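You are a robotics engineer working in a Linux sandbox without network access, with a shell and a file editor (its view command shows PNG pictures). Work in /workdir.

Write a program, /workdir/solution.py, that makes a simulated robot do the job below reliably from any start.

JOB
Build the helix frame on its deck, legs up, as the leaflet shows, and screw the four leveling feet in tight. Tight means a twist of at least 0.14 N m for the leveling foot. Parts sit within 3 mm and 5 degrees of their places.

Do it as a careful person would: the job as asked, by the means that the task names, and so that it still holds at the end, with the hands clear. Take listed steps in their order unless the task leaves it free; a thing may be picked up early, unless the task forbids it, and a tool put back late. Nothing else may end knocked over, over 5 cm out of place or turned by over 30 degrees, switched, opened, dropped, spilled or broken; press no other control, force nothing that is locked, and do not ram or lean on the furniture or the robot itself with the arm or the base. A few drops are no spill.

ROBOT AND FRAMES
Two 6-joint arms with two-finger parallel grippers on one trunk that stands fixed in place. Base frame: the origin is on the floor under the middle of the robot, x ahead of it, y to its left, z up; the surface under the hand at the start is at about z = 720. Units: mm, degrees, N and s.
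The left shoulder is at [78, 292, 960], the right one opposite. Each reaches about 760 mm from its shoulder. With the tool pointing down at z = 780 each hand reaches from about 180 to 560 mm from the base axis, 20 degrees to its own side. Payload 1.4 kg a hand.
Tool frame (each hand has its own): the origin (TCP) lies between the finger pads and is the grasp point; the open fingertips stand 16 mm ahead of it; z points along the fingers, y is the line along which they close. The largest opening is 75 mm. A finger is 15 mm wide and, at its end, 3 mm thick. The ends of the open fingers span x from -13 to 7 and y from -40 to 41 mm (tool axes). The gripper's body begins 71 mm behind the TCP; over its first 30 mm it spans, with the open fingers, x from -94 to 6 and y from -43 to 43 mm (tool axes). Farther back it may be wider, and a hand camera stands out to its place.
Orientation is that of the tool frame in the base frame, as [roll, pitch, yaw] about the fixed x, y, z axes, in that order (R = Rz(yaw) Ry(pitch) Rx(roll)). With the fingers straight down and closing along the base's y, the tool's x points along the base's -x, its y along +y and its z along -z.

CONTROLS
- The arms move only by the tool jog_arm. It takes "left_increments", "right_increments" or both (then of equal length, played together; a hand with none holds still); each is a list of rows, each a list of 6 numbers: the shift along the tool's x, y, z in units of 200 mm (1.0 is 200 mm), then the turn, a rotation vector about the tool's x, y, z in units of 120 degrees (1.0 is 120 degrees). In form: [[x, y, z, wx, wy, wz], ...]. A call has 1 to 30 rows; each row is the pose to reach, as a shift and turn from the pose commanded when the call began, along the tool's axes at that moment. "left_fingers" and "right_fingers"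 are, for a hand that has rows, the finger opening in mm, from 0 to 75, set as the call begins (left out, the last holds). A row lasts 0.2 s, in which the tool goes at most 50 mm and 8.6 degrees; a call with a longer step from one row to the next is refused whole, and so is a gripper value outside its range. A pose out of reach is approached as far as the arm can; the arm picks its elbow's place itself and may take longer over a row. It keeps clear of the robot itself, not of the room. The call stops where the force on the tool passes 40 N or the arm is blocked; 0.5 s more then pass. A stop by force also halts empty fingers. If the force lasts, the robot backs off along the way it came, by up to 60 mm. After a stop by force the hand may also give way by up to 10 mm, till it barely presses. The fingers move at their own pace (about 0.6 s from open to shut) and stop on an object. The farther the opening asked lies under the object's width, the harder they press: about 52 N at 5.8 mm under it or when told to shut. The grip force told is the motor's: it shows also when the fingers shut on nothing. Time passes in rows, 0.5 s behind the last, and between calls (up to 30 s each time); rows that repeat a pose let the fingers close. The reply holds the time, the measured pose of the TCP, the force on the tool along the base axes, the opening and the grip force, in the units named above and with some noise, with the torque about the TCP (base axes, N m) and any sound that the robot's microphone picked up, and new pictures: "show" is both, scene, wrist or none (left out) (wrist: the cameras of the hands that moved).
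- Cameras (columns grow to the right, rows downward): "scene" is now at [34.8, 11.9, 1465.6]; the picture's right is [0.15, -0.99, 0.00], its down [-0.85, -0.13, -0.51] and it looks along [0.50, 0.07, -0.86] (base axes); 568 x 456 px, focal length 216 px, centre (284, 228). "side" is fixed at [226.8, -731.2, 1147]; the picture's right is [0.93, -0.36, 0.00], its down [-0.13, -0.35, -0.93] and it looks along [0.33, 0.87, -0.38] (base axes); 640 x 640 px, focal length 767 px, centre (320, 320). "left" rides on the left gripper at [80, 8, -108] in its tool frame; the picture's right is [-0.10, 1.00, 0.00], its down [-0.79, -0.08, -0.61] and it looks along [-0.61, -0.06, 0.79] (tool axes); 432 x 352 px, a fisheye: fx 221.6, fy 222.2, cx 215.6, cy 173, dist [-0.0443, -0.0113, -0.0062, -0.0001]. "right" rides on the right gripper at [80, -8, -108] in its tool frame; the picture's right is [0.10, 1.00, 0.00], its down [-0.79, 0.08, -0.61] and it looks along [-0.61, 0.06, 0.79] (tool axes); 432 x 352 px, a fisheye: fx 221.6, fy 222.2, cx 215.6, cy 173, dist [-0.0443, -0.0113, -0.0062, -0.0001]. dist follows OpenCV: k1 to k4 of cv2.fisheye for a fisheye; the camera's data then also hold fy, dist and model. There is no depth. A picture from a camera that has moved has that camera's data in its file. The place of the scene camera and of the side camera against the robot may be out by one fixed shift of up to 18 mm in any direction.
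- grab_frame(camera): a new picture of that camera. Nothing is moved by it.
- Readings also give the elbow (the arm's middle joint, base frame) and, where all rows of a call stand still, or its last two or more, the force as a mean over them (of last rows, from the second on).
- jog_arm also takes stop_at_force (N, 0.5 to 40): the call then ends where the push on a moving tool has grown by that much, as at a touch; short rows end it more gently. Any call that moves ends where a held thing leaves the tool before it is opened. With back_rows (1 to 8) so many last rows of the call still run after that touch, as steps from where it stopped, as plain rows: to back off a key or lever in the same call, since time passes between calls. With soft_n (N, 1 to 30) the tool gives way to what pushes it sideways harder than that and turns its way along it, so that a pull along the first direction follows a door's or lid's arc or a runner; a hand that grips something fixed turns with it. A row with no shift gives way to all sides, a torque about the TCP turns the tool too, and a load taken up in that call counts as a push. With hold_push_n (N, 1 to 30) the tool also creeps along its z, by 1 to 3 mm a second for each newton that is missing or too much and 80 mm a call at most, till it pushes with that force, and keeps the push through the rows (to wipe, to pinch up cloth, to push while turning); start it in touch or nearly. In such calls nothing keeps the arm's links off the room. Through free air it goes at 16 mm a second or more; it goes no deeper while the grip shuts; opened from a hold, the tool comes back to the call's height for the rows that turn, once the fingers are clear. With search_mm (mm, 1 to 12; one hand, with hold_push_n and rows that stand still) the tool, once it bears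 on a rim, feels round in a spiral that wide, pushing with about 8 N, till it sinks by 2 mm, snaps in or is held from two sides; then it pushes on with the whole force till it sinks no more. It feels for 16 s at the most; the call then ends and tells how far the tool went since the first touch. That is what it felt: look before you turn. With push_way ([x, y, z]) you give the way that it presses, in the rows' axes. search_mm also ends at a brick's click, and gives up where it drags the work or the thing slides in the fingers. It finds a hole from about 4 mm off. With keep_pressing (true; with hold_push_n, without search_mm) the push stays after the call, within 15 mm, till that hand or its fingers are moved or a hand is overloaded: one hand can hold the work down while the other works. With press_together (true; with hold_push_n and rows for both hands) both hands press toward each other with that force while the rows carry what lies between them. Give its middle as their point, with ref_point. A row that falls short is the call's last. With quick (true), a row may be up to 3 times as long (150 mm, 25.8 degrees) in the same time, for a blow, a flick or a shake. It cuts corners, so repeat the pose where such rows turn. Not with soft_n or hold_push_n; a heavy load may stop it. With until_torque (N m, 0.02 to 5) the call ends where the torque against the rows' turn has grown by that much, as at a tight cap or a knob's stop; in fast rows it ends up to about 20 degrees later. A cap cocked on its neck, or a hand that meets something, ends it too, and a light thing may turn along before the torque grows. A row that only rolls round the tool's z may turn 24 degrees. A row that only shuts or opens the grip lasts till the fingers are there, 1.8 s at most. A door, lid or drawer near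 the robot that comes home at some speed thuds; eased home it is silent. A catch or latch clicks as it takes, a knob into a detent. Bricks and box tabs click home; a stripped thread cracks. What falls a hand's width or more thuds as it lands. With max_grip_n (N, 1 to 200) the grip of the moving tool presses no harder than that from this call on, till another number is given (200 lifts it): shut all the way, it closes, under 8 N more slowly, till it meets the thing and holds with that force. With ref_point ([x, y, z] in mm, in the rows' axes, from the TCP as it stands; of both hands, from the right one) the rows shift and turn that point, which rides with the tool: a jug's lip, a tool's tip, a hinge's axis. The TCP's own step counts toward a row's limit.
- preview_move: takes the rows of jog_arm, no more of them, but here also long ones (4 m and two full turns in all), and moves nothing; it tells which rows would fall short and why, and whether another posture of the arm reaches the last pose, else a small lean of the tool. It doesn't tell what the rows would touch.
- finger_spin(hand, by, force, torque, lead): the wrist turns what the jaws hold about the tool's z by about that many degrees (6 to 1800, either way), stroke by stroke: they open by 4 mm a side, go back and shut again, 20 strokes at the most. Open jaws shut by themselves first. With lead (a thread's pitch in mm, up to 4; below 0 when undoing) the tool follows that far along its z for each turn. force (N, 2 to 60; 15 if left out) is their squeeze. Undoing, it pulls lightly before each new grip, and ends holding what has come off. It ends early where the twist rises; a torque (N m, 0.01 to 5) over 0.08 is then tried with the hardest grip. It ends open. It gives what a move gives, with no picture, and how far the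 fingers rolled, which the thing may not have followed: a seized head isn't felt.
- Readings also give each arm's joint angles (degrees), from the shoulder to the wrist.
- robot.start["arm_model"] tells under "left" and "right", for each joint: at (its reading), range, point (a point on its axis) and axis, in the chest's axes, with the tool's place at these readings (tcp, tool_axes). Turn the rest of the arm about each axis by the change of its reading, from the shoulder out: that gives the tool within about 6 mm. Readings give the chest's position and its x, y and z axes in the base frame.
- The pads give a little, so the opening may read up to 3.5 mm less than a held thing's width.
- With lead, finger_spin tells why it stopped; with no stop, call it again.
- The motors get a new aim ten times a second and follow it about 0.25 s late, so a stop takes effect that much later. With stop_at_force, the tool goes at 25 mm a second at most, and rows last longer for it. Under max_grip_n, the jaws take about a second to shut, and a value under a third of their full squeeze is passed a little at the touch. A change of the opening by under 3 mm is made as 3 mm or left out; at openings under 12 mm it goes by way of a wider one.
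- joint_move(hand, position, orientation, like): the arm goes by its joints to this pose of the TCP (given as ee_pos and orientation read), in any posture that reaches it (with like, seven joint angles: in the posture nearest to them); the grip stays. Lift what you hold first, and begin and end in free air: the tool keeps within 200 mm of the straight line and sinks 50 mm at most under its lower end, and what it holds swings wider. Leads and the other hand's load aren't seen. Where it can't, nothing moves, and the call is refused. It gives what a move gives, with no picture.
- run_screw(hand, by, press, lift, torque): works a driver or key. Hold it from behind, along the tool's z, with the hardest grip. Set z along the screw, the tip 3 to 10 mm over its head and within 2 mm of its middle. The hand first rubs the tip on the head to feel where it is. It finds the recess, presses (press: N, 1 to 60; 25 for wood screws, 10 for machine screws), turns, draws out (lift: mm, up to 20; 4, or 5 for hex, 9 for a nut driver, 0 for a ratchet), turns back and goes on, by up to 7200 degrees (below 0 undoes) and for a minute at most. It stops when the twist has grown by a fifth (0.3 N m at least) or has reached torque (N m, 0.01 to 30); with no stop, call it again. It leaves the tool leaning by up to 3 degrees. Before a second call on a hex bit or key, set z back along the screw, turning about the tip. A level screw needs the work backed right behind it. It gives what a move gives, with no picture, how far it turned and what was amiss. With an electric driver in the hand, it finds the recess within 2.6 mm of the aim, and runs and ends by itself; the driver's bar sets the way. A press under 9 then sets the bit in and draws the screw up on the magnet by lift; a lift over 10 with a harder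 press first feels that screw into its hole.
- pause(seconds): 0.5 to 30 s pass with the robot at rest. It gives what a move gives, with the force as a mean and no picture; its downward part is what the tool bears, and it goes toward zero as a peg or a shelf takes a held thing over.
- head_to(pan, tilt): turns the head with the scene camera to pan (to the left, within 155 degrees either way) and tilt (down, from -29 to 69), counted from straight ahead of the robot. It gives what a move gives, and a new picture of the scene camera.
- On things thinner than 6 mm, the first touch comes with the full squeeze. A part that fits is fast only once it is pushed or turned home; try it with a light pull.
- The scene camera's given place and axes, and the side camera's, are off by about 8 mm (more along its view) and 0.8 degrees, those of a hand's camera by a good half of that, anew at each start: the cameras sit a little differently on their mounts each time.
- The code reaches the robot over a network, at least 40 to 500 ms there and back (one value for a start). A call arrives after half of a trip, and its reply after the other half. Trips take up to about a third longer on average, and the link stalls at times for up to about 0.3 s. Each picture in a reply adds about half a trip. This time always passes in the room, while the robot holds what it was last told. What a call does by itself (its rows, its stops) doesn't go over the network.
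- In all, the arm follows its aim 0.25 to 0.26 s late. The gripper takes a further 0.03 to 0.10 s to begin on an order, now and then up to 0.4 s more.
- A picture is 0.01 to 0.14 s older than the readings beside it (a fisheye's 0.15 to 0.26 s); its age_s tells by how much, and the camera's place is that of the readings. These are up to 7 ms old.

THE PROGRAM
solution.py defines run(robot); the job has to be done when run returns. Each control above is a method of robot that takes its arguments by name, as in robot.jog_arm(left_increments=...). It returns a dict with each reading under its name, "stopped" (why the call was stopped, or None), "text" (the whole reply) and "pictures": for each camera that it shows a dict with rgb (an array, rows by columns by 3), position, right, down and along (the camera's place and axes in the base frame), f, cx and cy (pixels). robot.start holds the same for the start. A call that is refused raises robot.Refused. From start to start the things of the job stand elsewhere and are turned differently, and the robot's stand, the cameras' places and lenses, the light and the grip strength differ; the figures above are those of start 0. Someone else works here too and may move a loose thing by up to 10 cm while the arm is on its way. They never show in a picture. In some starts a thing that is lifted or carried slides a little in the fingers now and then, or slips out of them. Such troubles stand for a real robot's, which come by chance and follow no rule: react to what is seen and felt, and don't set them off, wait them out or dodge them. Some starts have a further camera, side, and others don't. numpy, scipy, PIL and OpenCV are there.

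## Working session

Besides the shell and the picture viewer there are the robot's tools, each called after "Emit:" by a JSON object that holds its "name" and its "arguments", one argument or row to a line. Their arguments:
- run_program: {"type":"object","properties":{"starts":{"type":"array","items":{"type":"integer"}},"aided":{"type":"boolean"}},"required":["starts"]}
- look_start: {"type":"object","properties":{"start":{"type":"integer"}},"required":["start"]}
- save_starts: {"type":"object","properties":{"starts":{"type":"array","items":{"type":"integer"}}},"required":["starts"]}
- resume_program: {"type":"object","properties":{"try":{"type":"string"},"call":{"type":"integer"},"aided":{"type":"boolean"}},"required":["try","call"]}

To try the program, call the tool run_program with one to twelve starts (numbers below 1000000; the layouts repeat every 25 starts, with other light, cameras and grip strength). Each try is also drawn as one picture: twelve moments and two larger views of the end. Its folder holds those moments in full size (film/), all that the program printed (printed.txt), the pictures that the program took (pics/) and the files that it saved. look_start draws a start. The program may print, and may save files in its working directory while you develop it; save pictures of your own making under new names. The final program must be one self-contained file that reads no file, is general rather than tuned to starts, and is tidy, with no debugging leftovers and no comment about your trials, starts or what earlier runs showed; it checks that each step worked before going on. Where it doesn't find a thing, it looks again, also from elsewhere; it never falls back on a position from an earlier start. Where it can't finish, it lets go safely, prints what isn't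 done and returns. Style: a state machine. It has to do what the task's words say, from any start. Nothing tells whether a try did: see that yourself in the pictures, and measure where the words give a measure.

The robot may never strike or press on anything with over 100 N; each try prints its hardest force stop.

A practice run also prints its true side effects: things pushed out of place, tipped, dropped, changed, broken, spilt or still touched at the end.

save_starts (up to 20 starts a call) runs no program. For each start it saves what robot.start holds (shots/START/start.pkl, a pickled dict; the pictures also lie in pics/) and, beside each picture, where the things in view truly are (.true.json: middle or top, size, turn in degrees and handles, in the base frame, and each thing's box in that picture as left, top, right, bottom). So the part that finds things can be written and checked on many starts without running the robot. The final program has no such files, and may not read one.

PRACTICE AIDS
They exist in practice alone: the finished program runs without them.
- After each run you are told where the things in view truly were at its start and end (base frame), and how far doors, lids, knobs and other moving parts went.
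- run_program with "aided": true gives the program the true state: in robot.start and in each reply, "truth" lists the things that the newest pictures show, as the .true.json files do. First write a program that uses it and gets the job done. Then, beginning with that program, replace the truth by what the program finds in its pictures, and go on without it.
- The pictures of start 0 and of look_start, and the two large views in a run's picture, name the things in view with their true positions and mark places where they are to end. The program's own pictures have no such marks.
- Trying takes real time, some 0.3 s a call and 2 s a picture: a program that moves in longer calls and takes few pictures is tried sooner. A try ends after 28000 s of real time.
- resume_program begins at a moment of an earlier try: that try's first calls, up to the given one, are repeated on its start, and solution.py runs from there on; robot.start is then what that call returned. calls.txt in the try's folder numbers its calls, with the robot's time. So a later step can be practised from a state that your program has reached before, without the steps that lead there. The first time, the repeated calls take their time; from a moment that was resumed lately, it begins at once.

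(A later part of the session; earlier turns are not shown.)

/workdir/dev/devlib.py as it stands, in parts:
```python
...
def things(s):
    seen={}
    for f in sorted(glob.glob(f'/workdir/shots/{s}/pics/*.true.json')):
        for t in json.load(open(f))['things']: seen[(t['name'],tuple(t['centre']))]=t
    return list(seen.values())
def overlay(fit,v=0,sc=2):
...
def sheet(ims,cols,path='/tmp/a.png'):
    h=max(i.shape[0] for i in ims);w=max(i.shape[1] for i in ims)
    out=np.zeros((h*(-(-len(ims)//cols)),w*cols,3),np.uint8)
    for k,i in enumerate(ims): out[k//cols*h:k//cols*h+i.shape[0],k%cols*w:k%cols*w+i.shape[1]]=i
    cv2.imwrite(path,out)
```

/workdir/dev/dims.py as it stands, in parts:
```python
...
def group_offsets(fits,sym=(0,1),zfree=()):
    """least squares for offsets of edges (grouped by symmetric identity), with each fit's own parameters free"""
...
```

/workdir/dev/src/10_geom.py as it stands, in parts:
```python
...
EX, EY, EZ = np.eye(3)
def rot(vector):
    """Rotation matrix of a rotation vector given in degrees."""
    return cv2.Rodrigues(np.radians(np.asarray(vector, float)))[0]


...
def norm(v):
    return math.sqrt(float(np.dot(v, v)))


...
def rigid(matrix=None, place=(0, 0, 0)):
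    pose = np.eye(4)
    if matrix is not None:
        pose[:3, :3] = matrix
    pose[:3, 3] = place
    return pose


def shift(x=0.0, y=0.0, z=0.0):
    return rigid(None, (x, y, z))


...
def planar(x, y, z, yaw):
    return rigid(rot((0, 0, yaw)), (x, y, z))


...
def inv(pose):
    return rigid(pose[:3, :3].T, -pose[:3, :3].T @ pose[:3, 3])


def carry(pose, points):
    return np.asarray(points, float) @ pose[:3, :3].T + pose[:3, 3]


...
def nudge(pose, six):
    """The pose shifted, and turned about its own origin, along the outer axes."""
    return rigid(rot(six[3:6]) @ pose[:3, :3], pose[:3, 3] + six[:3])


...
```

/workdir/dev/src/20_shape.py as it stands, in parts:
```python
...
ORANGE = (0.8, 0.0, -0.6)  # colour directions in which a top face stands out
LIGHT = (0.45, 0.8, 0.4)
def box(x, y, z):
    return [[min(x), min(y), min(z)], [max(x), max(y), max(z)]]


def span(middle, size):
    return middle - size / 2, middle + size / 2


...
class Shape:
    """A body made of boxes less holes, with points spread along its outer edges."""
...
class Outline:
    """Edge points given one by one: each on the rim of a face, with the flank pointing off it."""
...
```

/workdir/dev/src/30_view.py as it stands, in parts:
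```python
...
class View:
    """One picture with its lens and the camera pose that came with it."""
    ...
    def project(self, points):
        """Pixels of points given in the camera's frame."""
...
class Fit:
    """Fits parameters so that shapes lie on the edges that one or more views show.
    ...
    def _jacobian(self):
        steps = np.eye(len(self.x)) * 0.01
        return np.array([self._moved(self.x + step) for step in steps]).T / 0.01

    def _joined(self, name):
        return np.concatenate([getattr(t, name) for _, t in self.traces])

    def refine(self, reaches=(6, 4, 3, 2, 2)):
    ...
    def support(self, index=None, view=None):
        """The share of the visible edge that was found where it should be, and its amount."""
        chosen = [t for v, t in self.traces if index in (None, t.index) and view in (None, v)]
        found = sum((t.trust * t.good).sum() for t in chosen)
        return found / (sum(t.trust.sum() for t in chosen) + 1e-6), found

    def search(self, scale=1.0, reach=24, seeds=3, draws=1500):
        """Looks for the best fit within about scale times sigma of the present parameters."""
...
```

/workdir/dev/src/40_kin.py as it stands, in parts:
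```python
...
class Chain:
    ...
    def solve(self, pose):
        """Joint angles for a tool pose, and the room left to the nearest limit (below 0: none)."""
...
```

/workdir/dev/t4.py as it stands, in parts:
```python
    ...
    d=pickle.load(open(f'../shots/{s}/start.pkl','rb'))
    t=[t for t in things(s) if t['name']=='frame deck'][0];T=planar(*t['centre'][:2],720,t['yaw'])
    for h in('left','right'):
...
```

View /tmp/a.png

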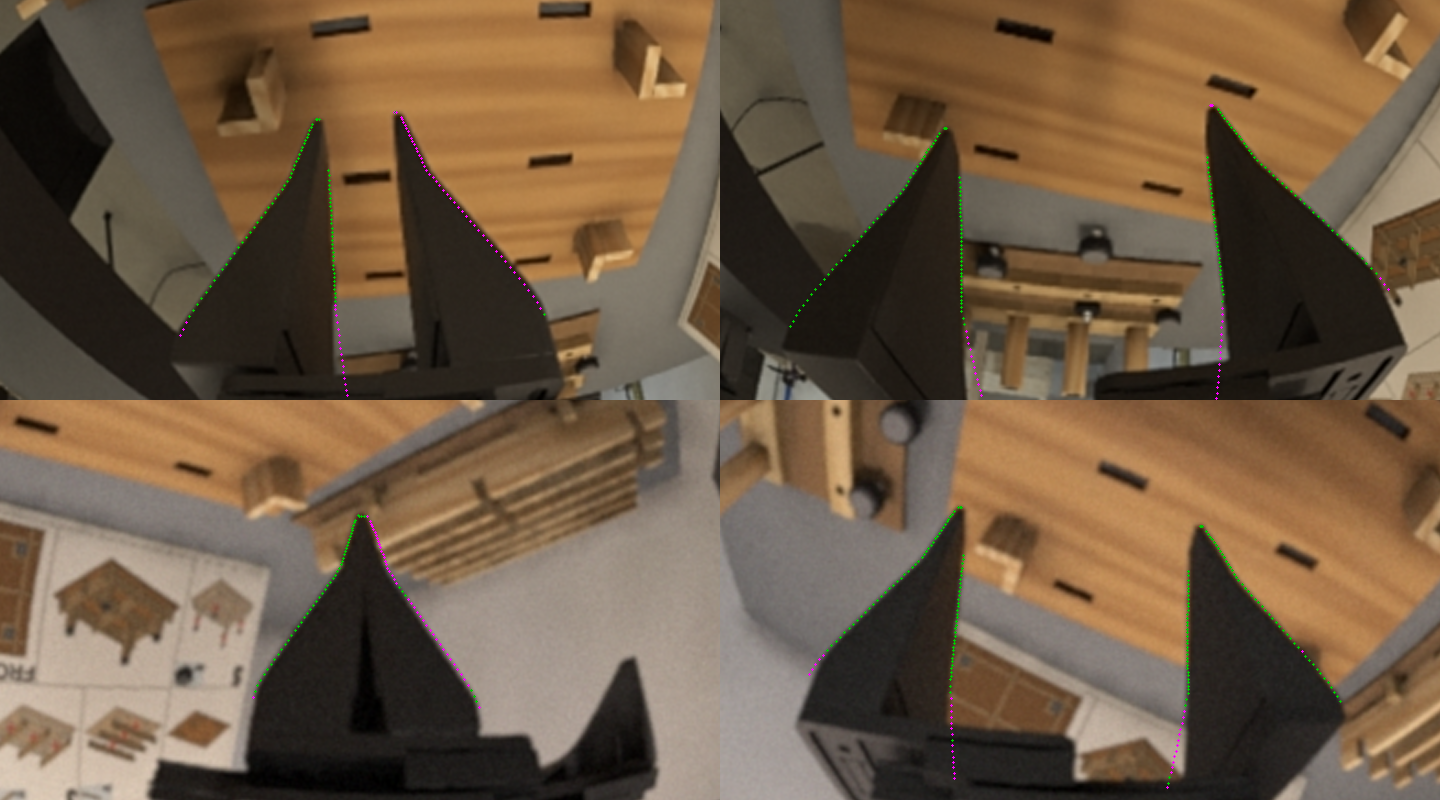

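```bash
cd /workdir/dev; cat > t8.py <<'EOF'
from devlib import *
MOUNT={'left':rigid(rot((-28.46,-31.34,91.74)),(80,8,-108)),'right':rigid(rot((-30.59,-27.71,81.07)),(80,-8,-108))}
sets=[]
for s in(2,6,18,21):
    log=pickle.load(open(f'../runs/005_start{s}/log.pkl','rb'))
    for h in('left','right'): sets.append((s,h,[r for hh,r in log[1:] if hh==h][:10]))
for s in list(range(27))+[50]:
    d=pickle.load(open(f'../shots/{s}/start.pkl','rb'))
    for h in('left','right'): sets.append((100+s,h,[d]))
ZO=np.array([14,5,-5,-10,-15,-30,-45,-52.]);TO={i:np.interp(-ZO,[-14,-5,0,10,20,30,40,50,56],[2.3,3.9,4.75,6.5,10.4,14.5,18.7,22.5,23.8]) for i in(1,-1)}
ZB=np.array([6,-16.]);XB={i:np.array([-15,-30.]) for i in(1,-1)}
tip={1:16.,-1:16.};XF={1:7.,-1:7.}
def finger(side):
    z=np.arange(13.5,-52,-1.5);t=np.interp(-z,-ZO,TO[side])
    P=np.c_[z*0+XF[side],side*t,z];A=np.gradient(P,axis=0);F=np.tile([0,side,0],(len(z),1))
    zb=np.arange(6,-16,-1.);Pb=np.c_[np.interp(-zb,-ZB,XB[side]),zb*0,zb];Ab=np.gradient(Pb,axis=0)
    Pt=np.array([[XF[side],side*y,tip[side]] for y in(.6,1,1.4)])
    A=np.vstack([A,Ab,[[0,1,0]]*3]);A/=np.linalg.norm(A,axis=1)[:,None]
    face=np.vstack([np.tile([1,0,0],(len(z),1)),np.tile([0,-side,0],(len(zb),1)),[[1,0,0]]*3])
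    o=Outline(np.vstack([P,Pb,Pt]),A,face,np.vstack([F,np.tile([-.7,0,.7],(len(zb),1)),[[0,0,1]]*3]),(-.7,-.55,-.4),black=True)
    o.kind=np.r_[z*0,zb*0+1,2,2,2];o.side=side;return o
views={(s,h):[View(r['pictures'][h]) for r in rs] for s,h,rs in sets};X={}
N=12
for it in range(N):
    FG={i:finger(i) for i in(1,-1)};fits=[]
    nm=2*12;H=np.eye(nm)*.05;b=np.zeros(nm)
    for s,h,rs in sets:
        O=[r[h+'_opening'] for r in rs]
        f=Fit(views[s,h],lambda x,h=h,O=O:[[(FG[i],inv(nudge(MOUNT[h],x))@shift(y=i*o/2),.5 if len(O)>1 else 1) for i in(1,-1)] for o in O],[4,4,4,.4,.4,.4],X.get((s,h)))
        f=f.search(reach=30) if it in(0,4) else f.refine((3,2))
        X[s,h]=f.x;fits.append(f)
        if it==N-1 and s<100:print(s,h,f.x,'%.2f'%f.support()[0])
        if f.support()[0]<.4: continue
        sc=f.layout(f.x);G=[]
        for v,t in f.traces:
            pose=sc[v][t.index][1];kind=t.shape.kind[t.pick];sd=t.shape.side;z=t.points[:,2]
            D=lambda dirn:((t.view.project(carry(pose,t.points+.1*np.array(dirn)))-t.view.project(carry(pose,t.points)))*t.normal).sum(1)/.1
            g=np.zeros((len(z),nm));o=0 if sd==1 else 12
            for k,e in enumerate(np.eye(8)): g[:,o+k]=np.interp(-z,-ZO,e)*D((0,sd,0))*(kind==0)
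            for k,e in enumerate(np.eye(2)): g[:,o+8+k]=np.interp(-z,-ZB,e)*D((1,0,0))*(kind==1)
            g[:,o+10]=D((1,0,0))*(kind!=1);g[:,o+11]=D((0,0,1))*(kind==2);G.append(g)
        G=np.vstack(G);J=f._jacobian();res=f._joined('residual');W=np.concatenate([t.quality*t.trust*t.weight for _,t in f.traces])/(1+(res/.8)**2)**2
        A=np.linalg.inv(J.T@(J*W[:,None])+np.diag(f.sigma**-2.));B=J.T@(G*W[:,None]);c=J.T@(W*res)-f.x/f.sigma**2
        H+=G.T@(G*W[:,None])-B.T@A@B;b+=G.T@(W*res)-B.T@A@c
    g=np.linalg.solve(H+np.eye(nm)*.5,b)
    for sd,o in((1,0),(-1,12)): TO[sd]+=g[o:o+8];XB[sd]+=g[o+8:o+10];XF[sd]+=g[o+10];tip[sd]+=g[o+11]
print(TO,XB,XF,tip,np.mean(list(X.values()),0),np.std(list(X.values()),0))
print(np.array([f.support()[0] for f in fits]))
print([X[100+s,h]-X[s,h] for s in(2,6,18,21) for h in('left','right')])
EOF
python3 t8.py
```

```text
2 left [ 0.24  4.63  4.35 -0.04 -0.1   0.61] 0.93
2 right [-1.12  1.33 10.15  0.38  0.09  0.2 ] 0.75
6 left [ 0.38  2.85  1.17  0.51 -0.2   0.92] 0.96
6 right [-5.03  4.3   3.51  0.32  0.05  0.97] 0.73
18 left [2.75 4.34 1.01 0.21 0.02 0.51] 0.96
18 right [ 8.69 -1.47 -5.91 -0.03 -0.2   0.62] 0.81
21 left [ 0.26 -0.25  5.83  0.28  0.22  0.53] 0.98
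21 right [ 0.99 -0.23 -3.68  0.24  0.07  0.25] 0.84
{1: array([ 3.04,  4.7 ,  6.54,  7.41,  9.25, 15.6 , 21.92, 24.52]), -1: array([ 1.38,  3.22,  4.93,  5.78,  6.91, 13.11, 19.37, 22.05])} {1: array([-14.25, -29.08]), -1: array([-10.72, -26.08])} {1: np.float64(6.078337793431974), -1: np.float64(8.609161370162564)} {1: np.float64(15.727759650759308), -1: np.float64(11.935678369742678)} [ 0.4   0.8   0.41  0.02 -0.01  0.09] [3.74 2.95 4.28 0.27 0.16 0.24]
[0.93 0.75 0.96 0.73 0.96 0.81 0.98 0.84 0.94 0.97 1.   0.94 0.95 0.97 0.96 0.97 0.97 0.94 0.89 1.   0.98 0.99 0.91 0.96 0.99 0.96 0.95 0.99 0.98 1.   0.95 1.   0.95
 0.92 0.99 1.   0.91 0.96 0.96 0.96 1.   1.   0.93 0.97 0.98 0.96 0.92 0.93 0.95 0.99 0.98 0.97 0.9  0.97 0.92 0.99 0.83 0.93 0.95 1.   0.96 0.96 0.92 1.  ]
[array([ 0.2 , -1.32, -0.23, -0.17,  0.05, -0.51]), array([ 0.03, -0.73, -0.16, -0.05, -0.  , -0.32]), array([ 0.14, -2.45, -0.04, -0.41,  0.04, -0.86]), array([ 1.38, -2.58, -3.33, -0.36, -0.33, -0.92]), array([ 0.41, -1.47, -0.57, -0.16, -0.  , -0.56]), array([-0.36, -1.37,  0.42, -0.2 ,  0.05, -0.48]), array([ 0.12, -1.24,  0.12, -0.18, -0.03, -0.45]), array([-0.13, -0.74,  0.25, -0.07, -0.03, -0.29])]
```

```bash
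cd /workdir/dev; cat >> t8.py <<'EOF'
for k in(0,1,3):
    f=fits[k];s,h,rs=sets[k];print(s,h)
    for v in np.argsort([r[h+'_opening'] for r in rs]):
        o='%5.1f '%rs[v][h+'_opening']
        for vv,t in f.traces:
            if vv==v:
                kind=t.shape.kind[t.pick];z=t.points[:,2]
                o+=' | '+' '.join('%5.2f'%(np.median(t.residual[m]) if m.any() else 0) for m in((kind==0)&(z>-10),(kind==0)&(z<-10)&(z>-30),(kind==0)&(z<-30),kind==1,kind==2))
        print(o)
EOF
python3 t8.py | tail -33
```

```text
2 left
 19.7  |  0.09  0.09  0.23  0.00 -0.08 |  0.54  0.30  0.23 -0.45 -0.17
 19.7  | -0.05 -0.08  0.03  0.00  0.04 |  0.27  0.02  0.04 -0.39 -0.12
 20.1  | -0.03 -0.08  0.00  0.00 -0.00 |  0.22  0.09  0.01 -0.26 -0.11
 20.1  | -0.07 -0.14  0.06  0.00 -0.07 |  0.25  0.02  0.02 -0.09 -0.02
 40.1  |  0.00  0.02  0.02  0.00 -0.25 | -0.03 -0.09 -0.11 -0.07  0.06
 74.5  |  0.07  0.11  0.04 -0.29 -0.09 | -0.02 -0.10 -0.00  0.07  0.24
 74.5  |  0.06  0.06  0.05 -0.33 -0.16 |  0.01 -0.01 -0.02  0.09  0.25
 75.1  | -0.08 -0.02 -0.21 -0.12 -0.39 | -0.11 -0.12 -0.20  0.01  0.44
 75.1  | -0.04 -0.02 -0.05 -0.14 -0.39 |  0.32 -0.01 -0.08  0.36  0.15
 75.1  | -0.12 -0.02 -0.13  0.02 -0.39 | -0.08 -0.27 -0.12  0.00  0.35
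2 right
  0.0  | -1.81 -2.03 -0.13  0.00  0.60 |  0.00 -0.11 -0.08  0.00  0.37
  0.0  | -1.88 -2.03 -1.07  0.00  1.10 | -0.06 -0.16 -0.14  0.00  0.47
  0.0  | -1.89 -2.03 -2.25  0.00  0.10 | -0.12 -0.11 -0.12  0.00  0.21
 20.1  | -0.21 -0.31 -0.25 -0.27  0.05 |  1.08  1.19  1.44  0.00  0.09
 20.1  | -0.01 -0.13 -0.25 -0.48  0.38 |  1.36  1.24  1.61  0.00  0.05
 40.1  |  0.03  0.04  0.20 -0.04  0.09 |  0.63  0.73  0.88 -0.52 -0.82
 40.1  | -0.08  0.08  0.08 -0.10  0.14 |  0.71  0.67  0.85 -0.59  0.05
 75.1  | -0.05  0.06  0.19 -0.07  0.10 | -0.09  0.01  0.02  0.12  0.04
 75.1  | -0.04 -0.05 -0.10  0.03  0.02 | -0.14 -0.00  0.04  0.10  0.01
 75.1  |  0.04  0.08  0.03 -0.02 -0.09 | -0.08  0.06 -0.02  0.06 -0.03
6 right
  0.0  | -0.50 -0.04 -0.19  0.00  2.37 | -0.02  0.12  0.05  0.00  1.88
  0.0  | -0.51 -0.02 -0.17  0.00 -1.39 | -0.36  0.08  0.01  0.00  1.90
  0.0  | -0.44  0.01 -0.18  0.00  2.33 | -0.27  0.08  0.03  0.00  1.70
  0.0  | -0.45 -0.01 -0.17  0.00  2.31 | -0.28  0.09 -0.02  0.00  1.72
  0.0  | -0.41  0.06 -0.23  0.00  2.33 | -0.32  0.19 -0.00  0.00  1.70
  0.0  | -0.52  0.02 -0.21  0.00  2.34 | -0.27  0.14  0.02  0.00  1.71
 20.2  |  0.92  1.24  1.20  0.00  0.18 |  0.72  1.30  1.22  0.00  1.77
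 75.0  |  0.19  0.44  0.18  1.14  1.29 | -0.44  0.15 -0.05  1.52  2.29
 75.0  |  0.23  0.41  0.12  1.17  1.32 | -0.44  0.13 -0.04  1.57  1.28
 75.0  |  0.15  0.32  0.17  1.12  1.32 | -0.46  0.11 -0.05  1.63  2.09
```

```bash
cd /workdir/dev; sed -i "s/if hh==h\]\[:10\]/if hh==h and r[h+'_opening']>5][:8]/" t8.py; python3 t8.py | head -22 | cut -c1-330
```

```text
2 left [ 0.02  3.6   4.62 -0.21 -0.13  0.12] 0.95
2 right [-1.11  1.42  9.7   0.37  0.08  0.18] 0.96
6 left [ 0.1   1.67  1.47  0.3  -0.2   0.38] 0.96
6 right [-3.46  2.85  0.15  0.15 -0.44  0.34] 0.98
18 left [ 2.39  3.04  1.65 -0.02  0.   -0.07] 0.96
18 right [ 8.82 -1.83 -6.16 -0.16 -0.24  0.51] 0.96
21 left [ 0.08 -1.39  6.07  0.06  0.18  0.02] 0.99
21 right [ 1.   -0.19 -3.93  0.23  0.03  0.2 ] 0.99
{1: array([ 2.83,  4.5 ,  6.33,  7.16,  8.88, 15.24, 21.56, 24.17]), -1: array([ 2.66,  4.28,  6.06,  6.86,  8.43, 14.7 , 20.97, 23.53])} {1: array([-13.2 , -28.22]), -1: array([-12.14, -27.31])} {1: np.float64(6.31064860295241), -1: np.float64(6.71839958404617)} {1: np.float64(14.932554467508345), -1: np.float64(14.280923926015
[0.95 0.96 0.96 0.98 0.96 0.96 0.99 0.99 0.98 0.97 0.99 0.93 0.95 0.95 0.96 0.97 0.98 0.94 0.88 1.   0.99 0.99 0.91 0.96 0.98 1.   0.95 1.   0.99 0.99 0.96 0.99 0.96
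 0.92 0.99 1.   0.91 0.96 0.95 0.96 1.   1.   0.93 0.99 0.98 0.93 0.94 0.91 0.94 0.99 0.99 0.99 0.91 0.98 0.96 0.99 0.79 0.93 0.95 0.99 0.94 0.96 0.92 1.  ]
[array([ 0.05, -0.12, -0.35,  0.02,  0.07, -0.07]), array([ 0.02, -0.79,  0.16, -0.12, -0.04, -0.33]), array([ 0.05, -1.07, -0.2 , -0.21,  0.03, -0.35]), array([-0.27, -1.04, -0.18, -0.21,  0.13, -0.36]), array([ 0.37,  0.  , -1.09,  0.08,  0.03, -0.03]), array([-0.59, -0.95,  0.72, -0.1 ,  0.14, -0.36]), array([-0.01,  0.11, -0
2 left
 19.7  |  0.08  0.07  0.19  0.00 -0.07 |  0.31  0.11  0.03 -0.40 -0.12
 19.7  | -0.09 -0.11  0.03  0.00  0.05 |  0.07 -0.13 -0.16 -0.37 -0.07
 20.1  | -0.02 -0.08 -0.06  0.00  0.03 |  0.01 -0.05 -0.01 -0.21 -0.06
 40.1  | -0.07 -0.04 -0.05  0.00 -0.07 | -0.04 -0.10 -0.16  0.05  0.04
 74.5  |  0.01  0.11  0.03 -0.17  0.21 |  0.14 -0.01  0.08  0.09  0.05
 74.5  | -0.02  0.09  0.04 -0.23  0.17 |  0.14  0.10  0.01  0.11  0.05
 75.1  | -0.19 -0.02 -0.20 -0.04 -0.06 |  0.06 -0.01 -0.02  0.17  0.36
 75.1  | -0.18  0.01 -0.01 -0.07 -0.05 |  0.52  0.12 -0.02  0.38 -0.16
2 right
```

```bash
cd /workdir/dev; cat > src/25_parts.py <<'EOF'
# ---------------------------------------------------------------- the parts of the kit

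TABLE = 720.0
DECK_TOP = 9.0
FRAME_TOP = DECK_TOP + 40
LONG_ROWS, CROSS_ROWS = (-105.0, 0.0, 105.0), (-135.0, 0.0, 135.0)
POCKETS = [(x, y) for x in (-118.0, 118.0) for y in (-88.0, 88.0)]
LEG_HEIGHT, LEG_WIDTH = 100.0, 24.0
JOIST_WIDTH = 9.0
RACK_FLOOR = 6.0


def top_edges(points, along, face):
    return face[:, 2] > 0.5


def make_deck():
    boxes = [box(span(0, 330), span(0, 270), (0, DECK_TOP))]
    for i, j in itertools.product((1, -1), repeat=2):
        boxes += [box((i * 96.5, i * 105.5), (j * 66.5, j * 99), (DECK_TOP, 41)),
                  box((i * 105.5, i * 129), (j * 66.5, j * 75.5), (DECK_TOP, 41))]
    slots = [box(span(x, 30.4), span(y, 9.3), (-1, DECK_TOP + 0.01)) for x in (-60, 60) for y in LONG_ROWS]
    return Shape(boxes, slots, 3.0, lambda p: np.where(p[:, 2:] < 20, ORANGE, (0, 0.6, 0.8)), top_edges)


def make_joist(long, keep):
    """A joist along x, with the origin in the middle of its top."""
    thick = span(0, JOIST_WIDTH)
    if long:
        boxes = [box(span(0, 320), thick, (-40, 0))] + [box(span(x, 30), thick, (-47, -40)) for x in (-60, 60)]
        notches = [box(span(x, 9.6), (-6, 6), (-20, 1)) for x in CROSS_ROWS]
    else:
        boxes = [box(span(0, 260), thick, (-40, 0))]
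        notches = [box(span(x, 9.6), (-6, 6), (-41, -20)) for x in LONG_ROWS]
    return Shape(boxes, notches, 3.0, keep=keep)


def upper_edges(points, along, face):
    return points[:, 2] > -0.1


DECK = make_deck()
JOISTS = {"long": make_joist(True, upper_edges), "cross": make_joist(False, upper_edges)}
LEG = Shape([box(span(0, LEG_WIDTH), span(0, LEG_WIDTH), (-LEG_HEIGHT, 0))], step=2.5,
            keep=lambda p, along, face: p[:, 2] > -80)
JOIST_RACK = Shape([box(span(0, 340), span(0, 250), (0, RACK_FLOOR))], step=5.0, tint=ORANGE, keep=top_edges)
LEG_RACK = Shape([box(span(0, 280), span(0, 200), (0, RACK_FLOOR)),
                  box(span(0, 260), span(-50, 44), (RACK_FLOOR, 22)),
                  box(span(0, 260), span(50, 24), (RACK_FLOOR, 22))],
                 step=4.0, tint=lambda p: np.where(p[:, 2:] < 10, ORANGE, LIGHT), keep=top_edges)
JOIST_BERTHS = [("long" if i < 3 else "cross", shift(0, 42 * i - 105, 55)) for i in range(6)]
LEG_BERTHS = [shift(x, -50, RACK_FLOOR + LEG_HEIGHT) for x in (-105, -35, 35, 105)]

# ---------------------------------------------------------------- the gripper

FINGER_Z = [-52, -45, -30, -15, -10, -5, 5, 14]
FINGER_THICKNESS = [23.85, 21.3, 15.0, 8.65, 7.0, 6.2, 4.4, 2.75]
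FINGER_FRONT = 6.5


def make_finger(side):
    """What the hand's camera sees of a finger's outline, with the pad at y = 0."""
    z = np.arange(13.5, -52, -1.5)
    outer = np.c_[z * 0 + FINGER_FRONT, side * np.interp(z, FINGER_Z, FINGER_THICKNESS), z]
    back = np.linspace((-12.7, 0, 6), (-27.8, 0, -16), 22)
    tip = np.linspace((FINGER_FRONT, side * 0.6, 14.6), (FINGER_FRONT, side * 1.4, 14.6), 3)
    lines = [(outer, EX, side * EY), (back, -side * EY, (-0.82, 0, 0.57)), (tip, EX, EZ)]
    along = np.vstack([np.gradient(line, axis=0) for line, _, _ in lines])
    face, flank = (np.vstack([np.tile(entry[i], (len(entry[0]), 1)) for entry in lines]) for i in (1, 2))
    along /= np.linalg.norm(along, axis=1)[:, None]
    return Outline(np.vstack([outer, back, tip]), along, face, flank, (-0.7, -0.55, -0.4), black=True)


FINGERS = {side: make_finger(side) for side in (1, -1)}
EOF
cat > t9.py <<'EOF'
from dims import *
for s_,n in((DECK,'deck'),(JOISTS['long'],'LJ'),(JOISTS['cross'],'CJ'),(LEG,'leg'),(JOIST_RACK,'jr'),(LEG_RACK,'lr')): s_.name=n
LEG_RACK.sym=(0,)
def truth_frames(s):
    T=things(s);t=[t for t in T if t['name']=='frame deck'][0];D=planar(*t['centre'][:2],720,t['yaw'])
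    J=np.array(sorted([t['centre'] for t in T if 'joist' in t['name'] and 'rack' not in t['name']],key=lambda c:c[1]));d=J[-1]-J[0]
    JR=planar(*J.mean(0)[:2],720,np.degrees(np.arctan2(-d[0],d[1])))
    L=np.array(sorted([t['centre'] for t in T if t['name']=='frame leg']));d=L[-1]-L[0]
    LR=planar(*L.mean(0)[:2],720,np.degrees(np.arctan2(d[1],d[0])))@shift(0,50)
    return D,JR,LR
if __name__=='__main__':
  fits=[];ims=[]
  for s in(2,6,18,21):
    log=pickle.load(open(f'../runs/005_start{s}/log.pkl','rb'));D,JR,LR=truth_frames(s)
    for k,(h,r) in enumerate(log[1:]):
        if k%14<10: continue
        v=View(r['pictures'][h])
        def lay(x,v=v,D=D,JR=JR,LR=LR):
            C=inv(nudge(v.given,x[:6]));j=C@JR@planar(x[6],x[7],0,x[8]);l=C@LR@planar(x[9],x[10],0,x[11])
            return [[(DECK,C@D,1),(JOIST_RACK,j,1),(LEG_RACK,l,1)]+[(JOISTS[k],j@b,1) for k,b in JOIST_BERTHS]+[(LEG,l@b,1) for b in LEG_BERTHS]]
        f=Fit([v],lay,[8,8,8,2.5,2.5,2.5,1,1,.4,1,1,.4]).search();fits.append(f)
        print(h[0],'%.2f'%f.support()[0],end=' ')
        if k%14==10 and s in(6,21): ims.append(overlay(f,0,1.7)[:450])
  sheet(ims,2)
  import io,contextlib
  b=io.StringIO()
  with contextlib.redirect_stdout(b): group_offsets(fits,zfree=[('jr',6.0),('lr',6.0),('lr',22.0),('LJ',0),('CJ',0),('leg',0)])
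  print(' '.join(l.replace('np.float64','').replace(' ','') for l in b.getvalue().split('\n') if 'deck' not in l))
EOF
python3 t9.py
```

```text
l 0.92 l 0.99 l 0.98 l 0.99 r 0.82 r 0.79 r 0.81 r 0.70 l 0.93 l 0.99 l 0.92 l 0.96 r 0.90 r 0.85 r 0.89 r 0.86 l 1.00 l 0.94 l 0.99 l 0.98 r 0.72 r 0.83 r 0.76 r 0.84 l 0.94 l 0.99 l 0.98 l 0.99 r 0.75 r 0.84 r 0.81 r 0.84 ('CJ','x',(130.0),1,(0.0))->130.00n=150 ('CJ','y',(4.5),1,(0.0))->4.60n=6084 ('CJ','z',(0.0),1,0)->0.40n=6234 ('LJ','x',(160.0),1,(0.0))->159.35n=64 ('LJ','y',(4.5),1,(0.0))->4.65n=5738 ('LJ','z',(0.0),1,0)->0.28n=5802 ('jr','x',(170.0),1,(6.0))->169.57n=147 ('jr','y',(125.0),1,(6.0))->124.73n=217 ('jr','z',(6.0),1,0)->6.02n=364 ('leg','x',(12.0),1,(-46.2))->11.83n=20 ('leg','x',(12.0),1,(-43.8))->11.81n=20 ('leg','x',(12.0),1,(-41.2))->11.82n=21 ('leg','x',(12.0),1,(-38.8))->11.81n=23 ('leg','x',(12.0),1,(-36.2))->11.79n=23 ('leg','x',(12.0),1,(-33.8))->11.85n=23 ('leg','x',(12.0),1,(-31.2))->11.87n=23 ('leg','x',(12.0),1,(-28.8))->11.91n=23 ('leg','x',(12.0),1,(-26.2))->11.93n=25 ('leg','x',(12.0),1,(-23.8))->11.92n=26 ('leg','x',(12.0),1,(-21.2))->11.87n=26 ('leg','x',(12.0),1,(-18.8))->11.85n=27 ('leg','x',(12.0),1,(-16.2))->11.86n=27 ('leg','x',(12.0),1,(-13.8))->11.90n=27 ('leg','x',(12.0),1,(-11.2))->11.91n=26 ('leg','x',(12.0),1,(-8.8))->11.89n=26 ('leg','x',(12.0),1,(-6.2))->11.90n=25 ('leg','x',(12.0),1,(-3.8))->11.84n=25 ('leg','x',(12.0),1,(-1.2))->11.64n=24 ('leg','x',(12.0),1,(0.0))->12.16n=551 ('leg','y',(12.0),1,(-46.2))->11.93n=20 ('leg','y',(12.0),1,(-43.8))->11.95n=20 ('leg','y',(12.0),1,(-41.2))->11.98n=21 ('leg','y',(12.0),1,(-38.8))->12.02n=23 ('leg','y',(12.0),1,(-36.2))->12.00n=23 ('leg','y',(12.0),1,(-33.8))->11.94n=23 ('leg','y',(12.0),1,(-31.2))->11.92n=23 ('leg','y',(12.0),1,(-28.8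))->11.92n=23 ('leg','y',(12.0),1,(-26.2))->11.91n=25 ('leg','y',(12.0),1,(-23.8))->11.95n=26 ('leg','y',(12.0),1,(-21.2))->11.93n=26 ('leg','y',(12.0),1,(-18.8))->11.93n=27 ('leg','y',(12.0),1,(-16.2))->11.92n=27 ('leg','y',(12.0),1,(-13.8))->11.92n=27 ('leg','y',(12.0),1,(-11.2))->11.93n=26 ('leg','y',(12.0),1,(-8.8))->11.98n=26 ('leg','y',(12.0),1,(-6.2))->11.89n=25 ('leg','y',(12.0),1,(-3.8))->11.88n=25 ('leg','y',(12.0),1,(-1.2))->11.78n=24 ('leg','y',(12.0),1,(0.0))->12.13n=507 ('leg','z',(0.0),1,0)->0.57n=1058 ('lr','x',(130.0),1,(22.0))->130.29n=158 ('lr','x',(140.0),1,(6.0))->139.60n=177 ('lr','y',(-100.0),-1,(6.0))->-99.81n=144 ('lr','y',(-72.0),-1,(22.0))->-74.71n=205 ('lr','y',(-28.0),1,(22.0))->-24.83n=548 ('lr','y',(38.0),-1,(22.0))->37.49n=885 ('lr','y',(62.0),1,(22.0))->61.99n=951 ('lr','y',(100.0),1,(6.0))->99.41n=450 ('lr','z',(6.0),1,0)->5.95n=772 ('lr','z',(22.0),1,0)->21.93n=2749 
```

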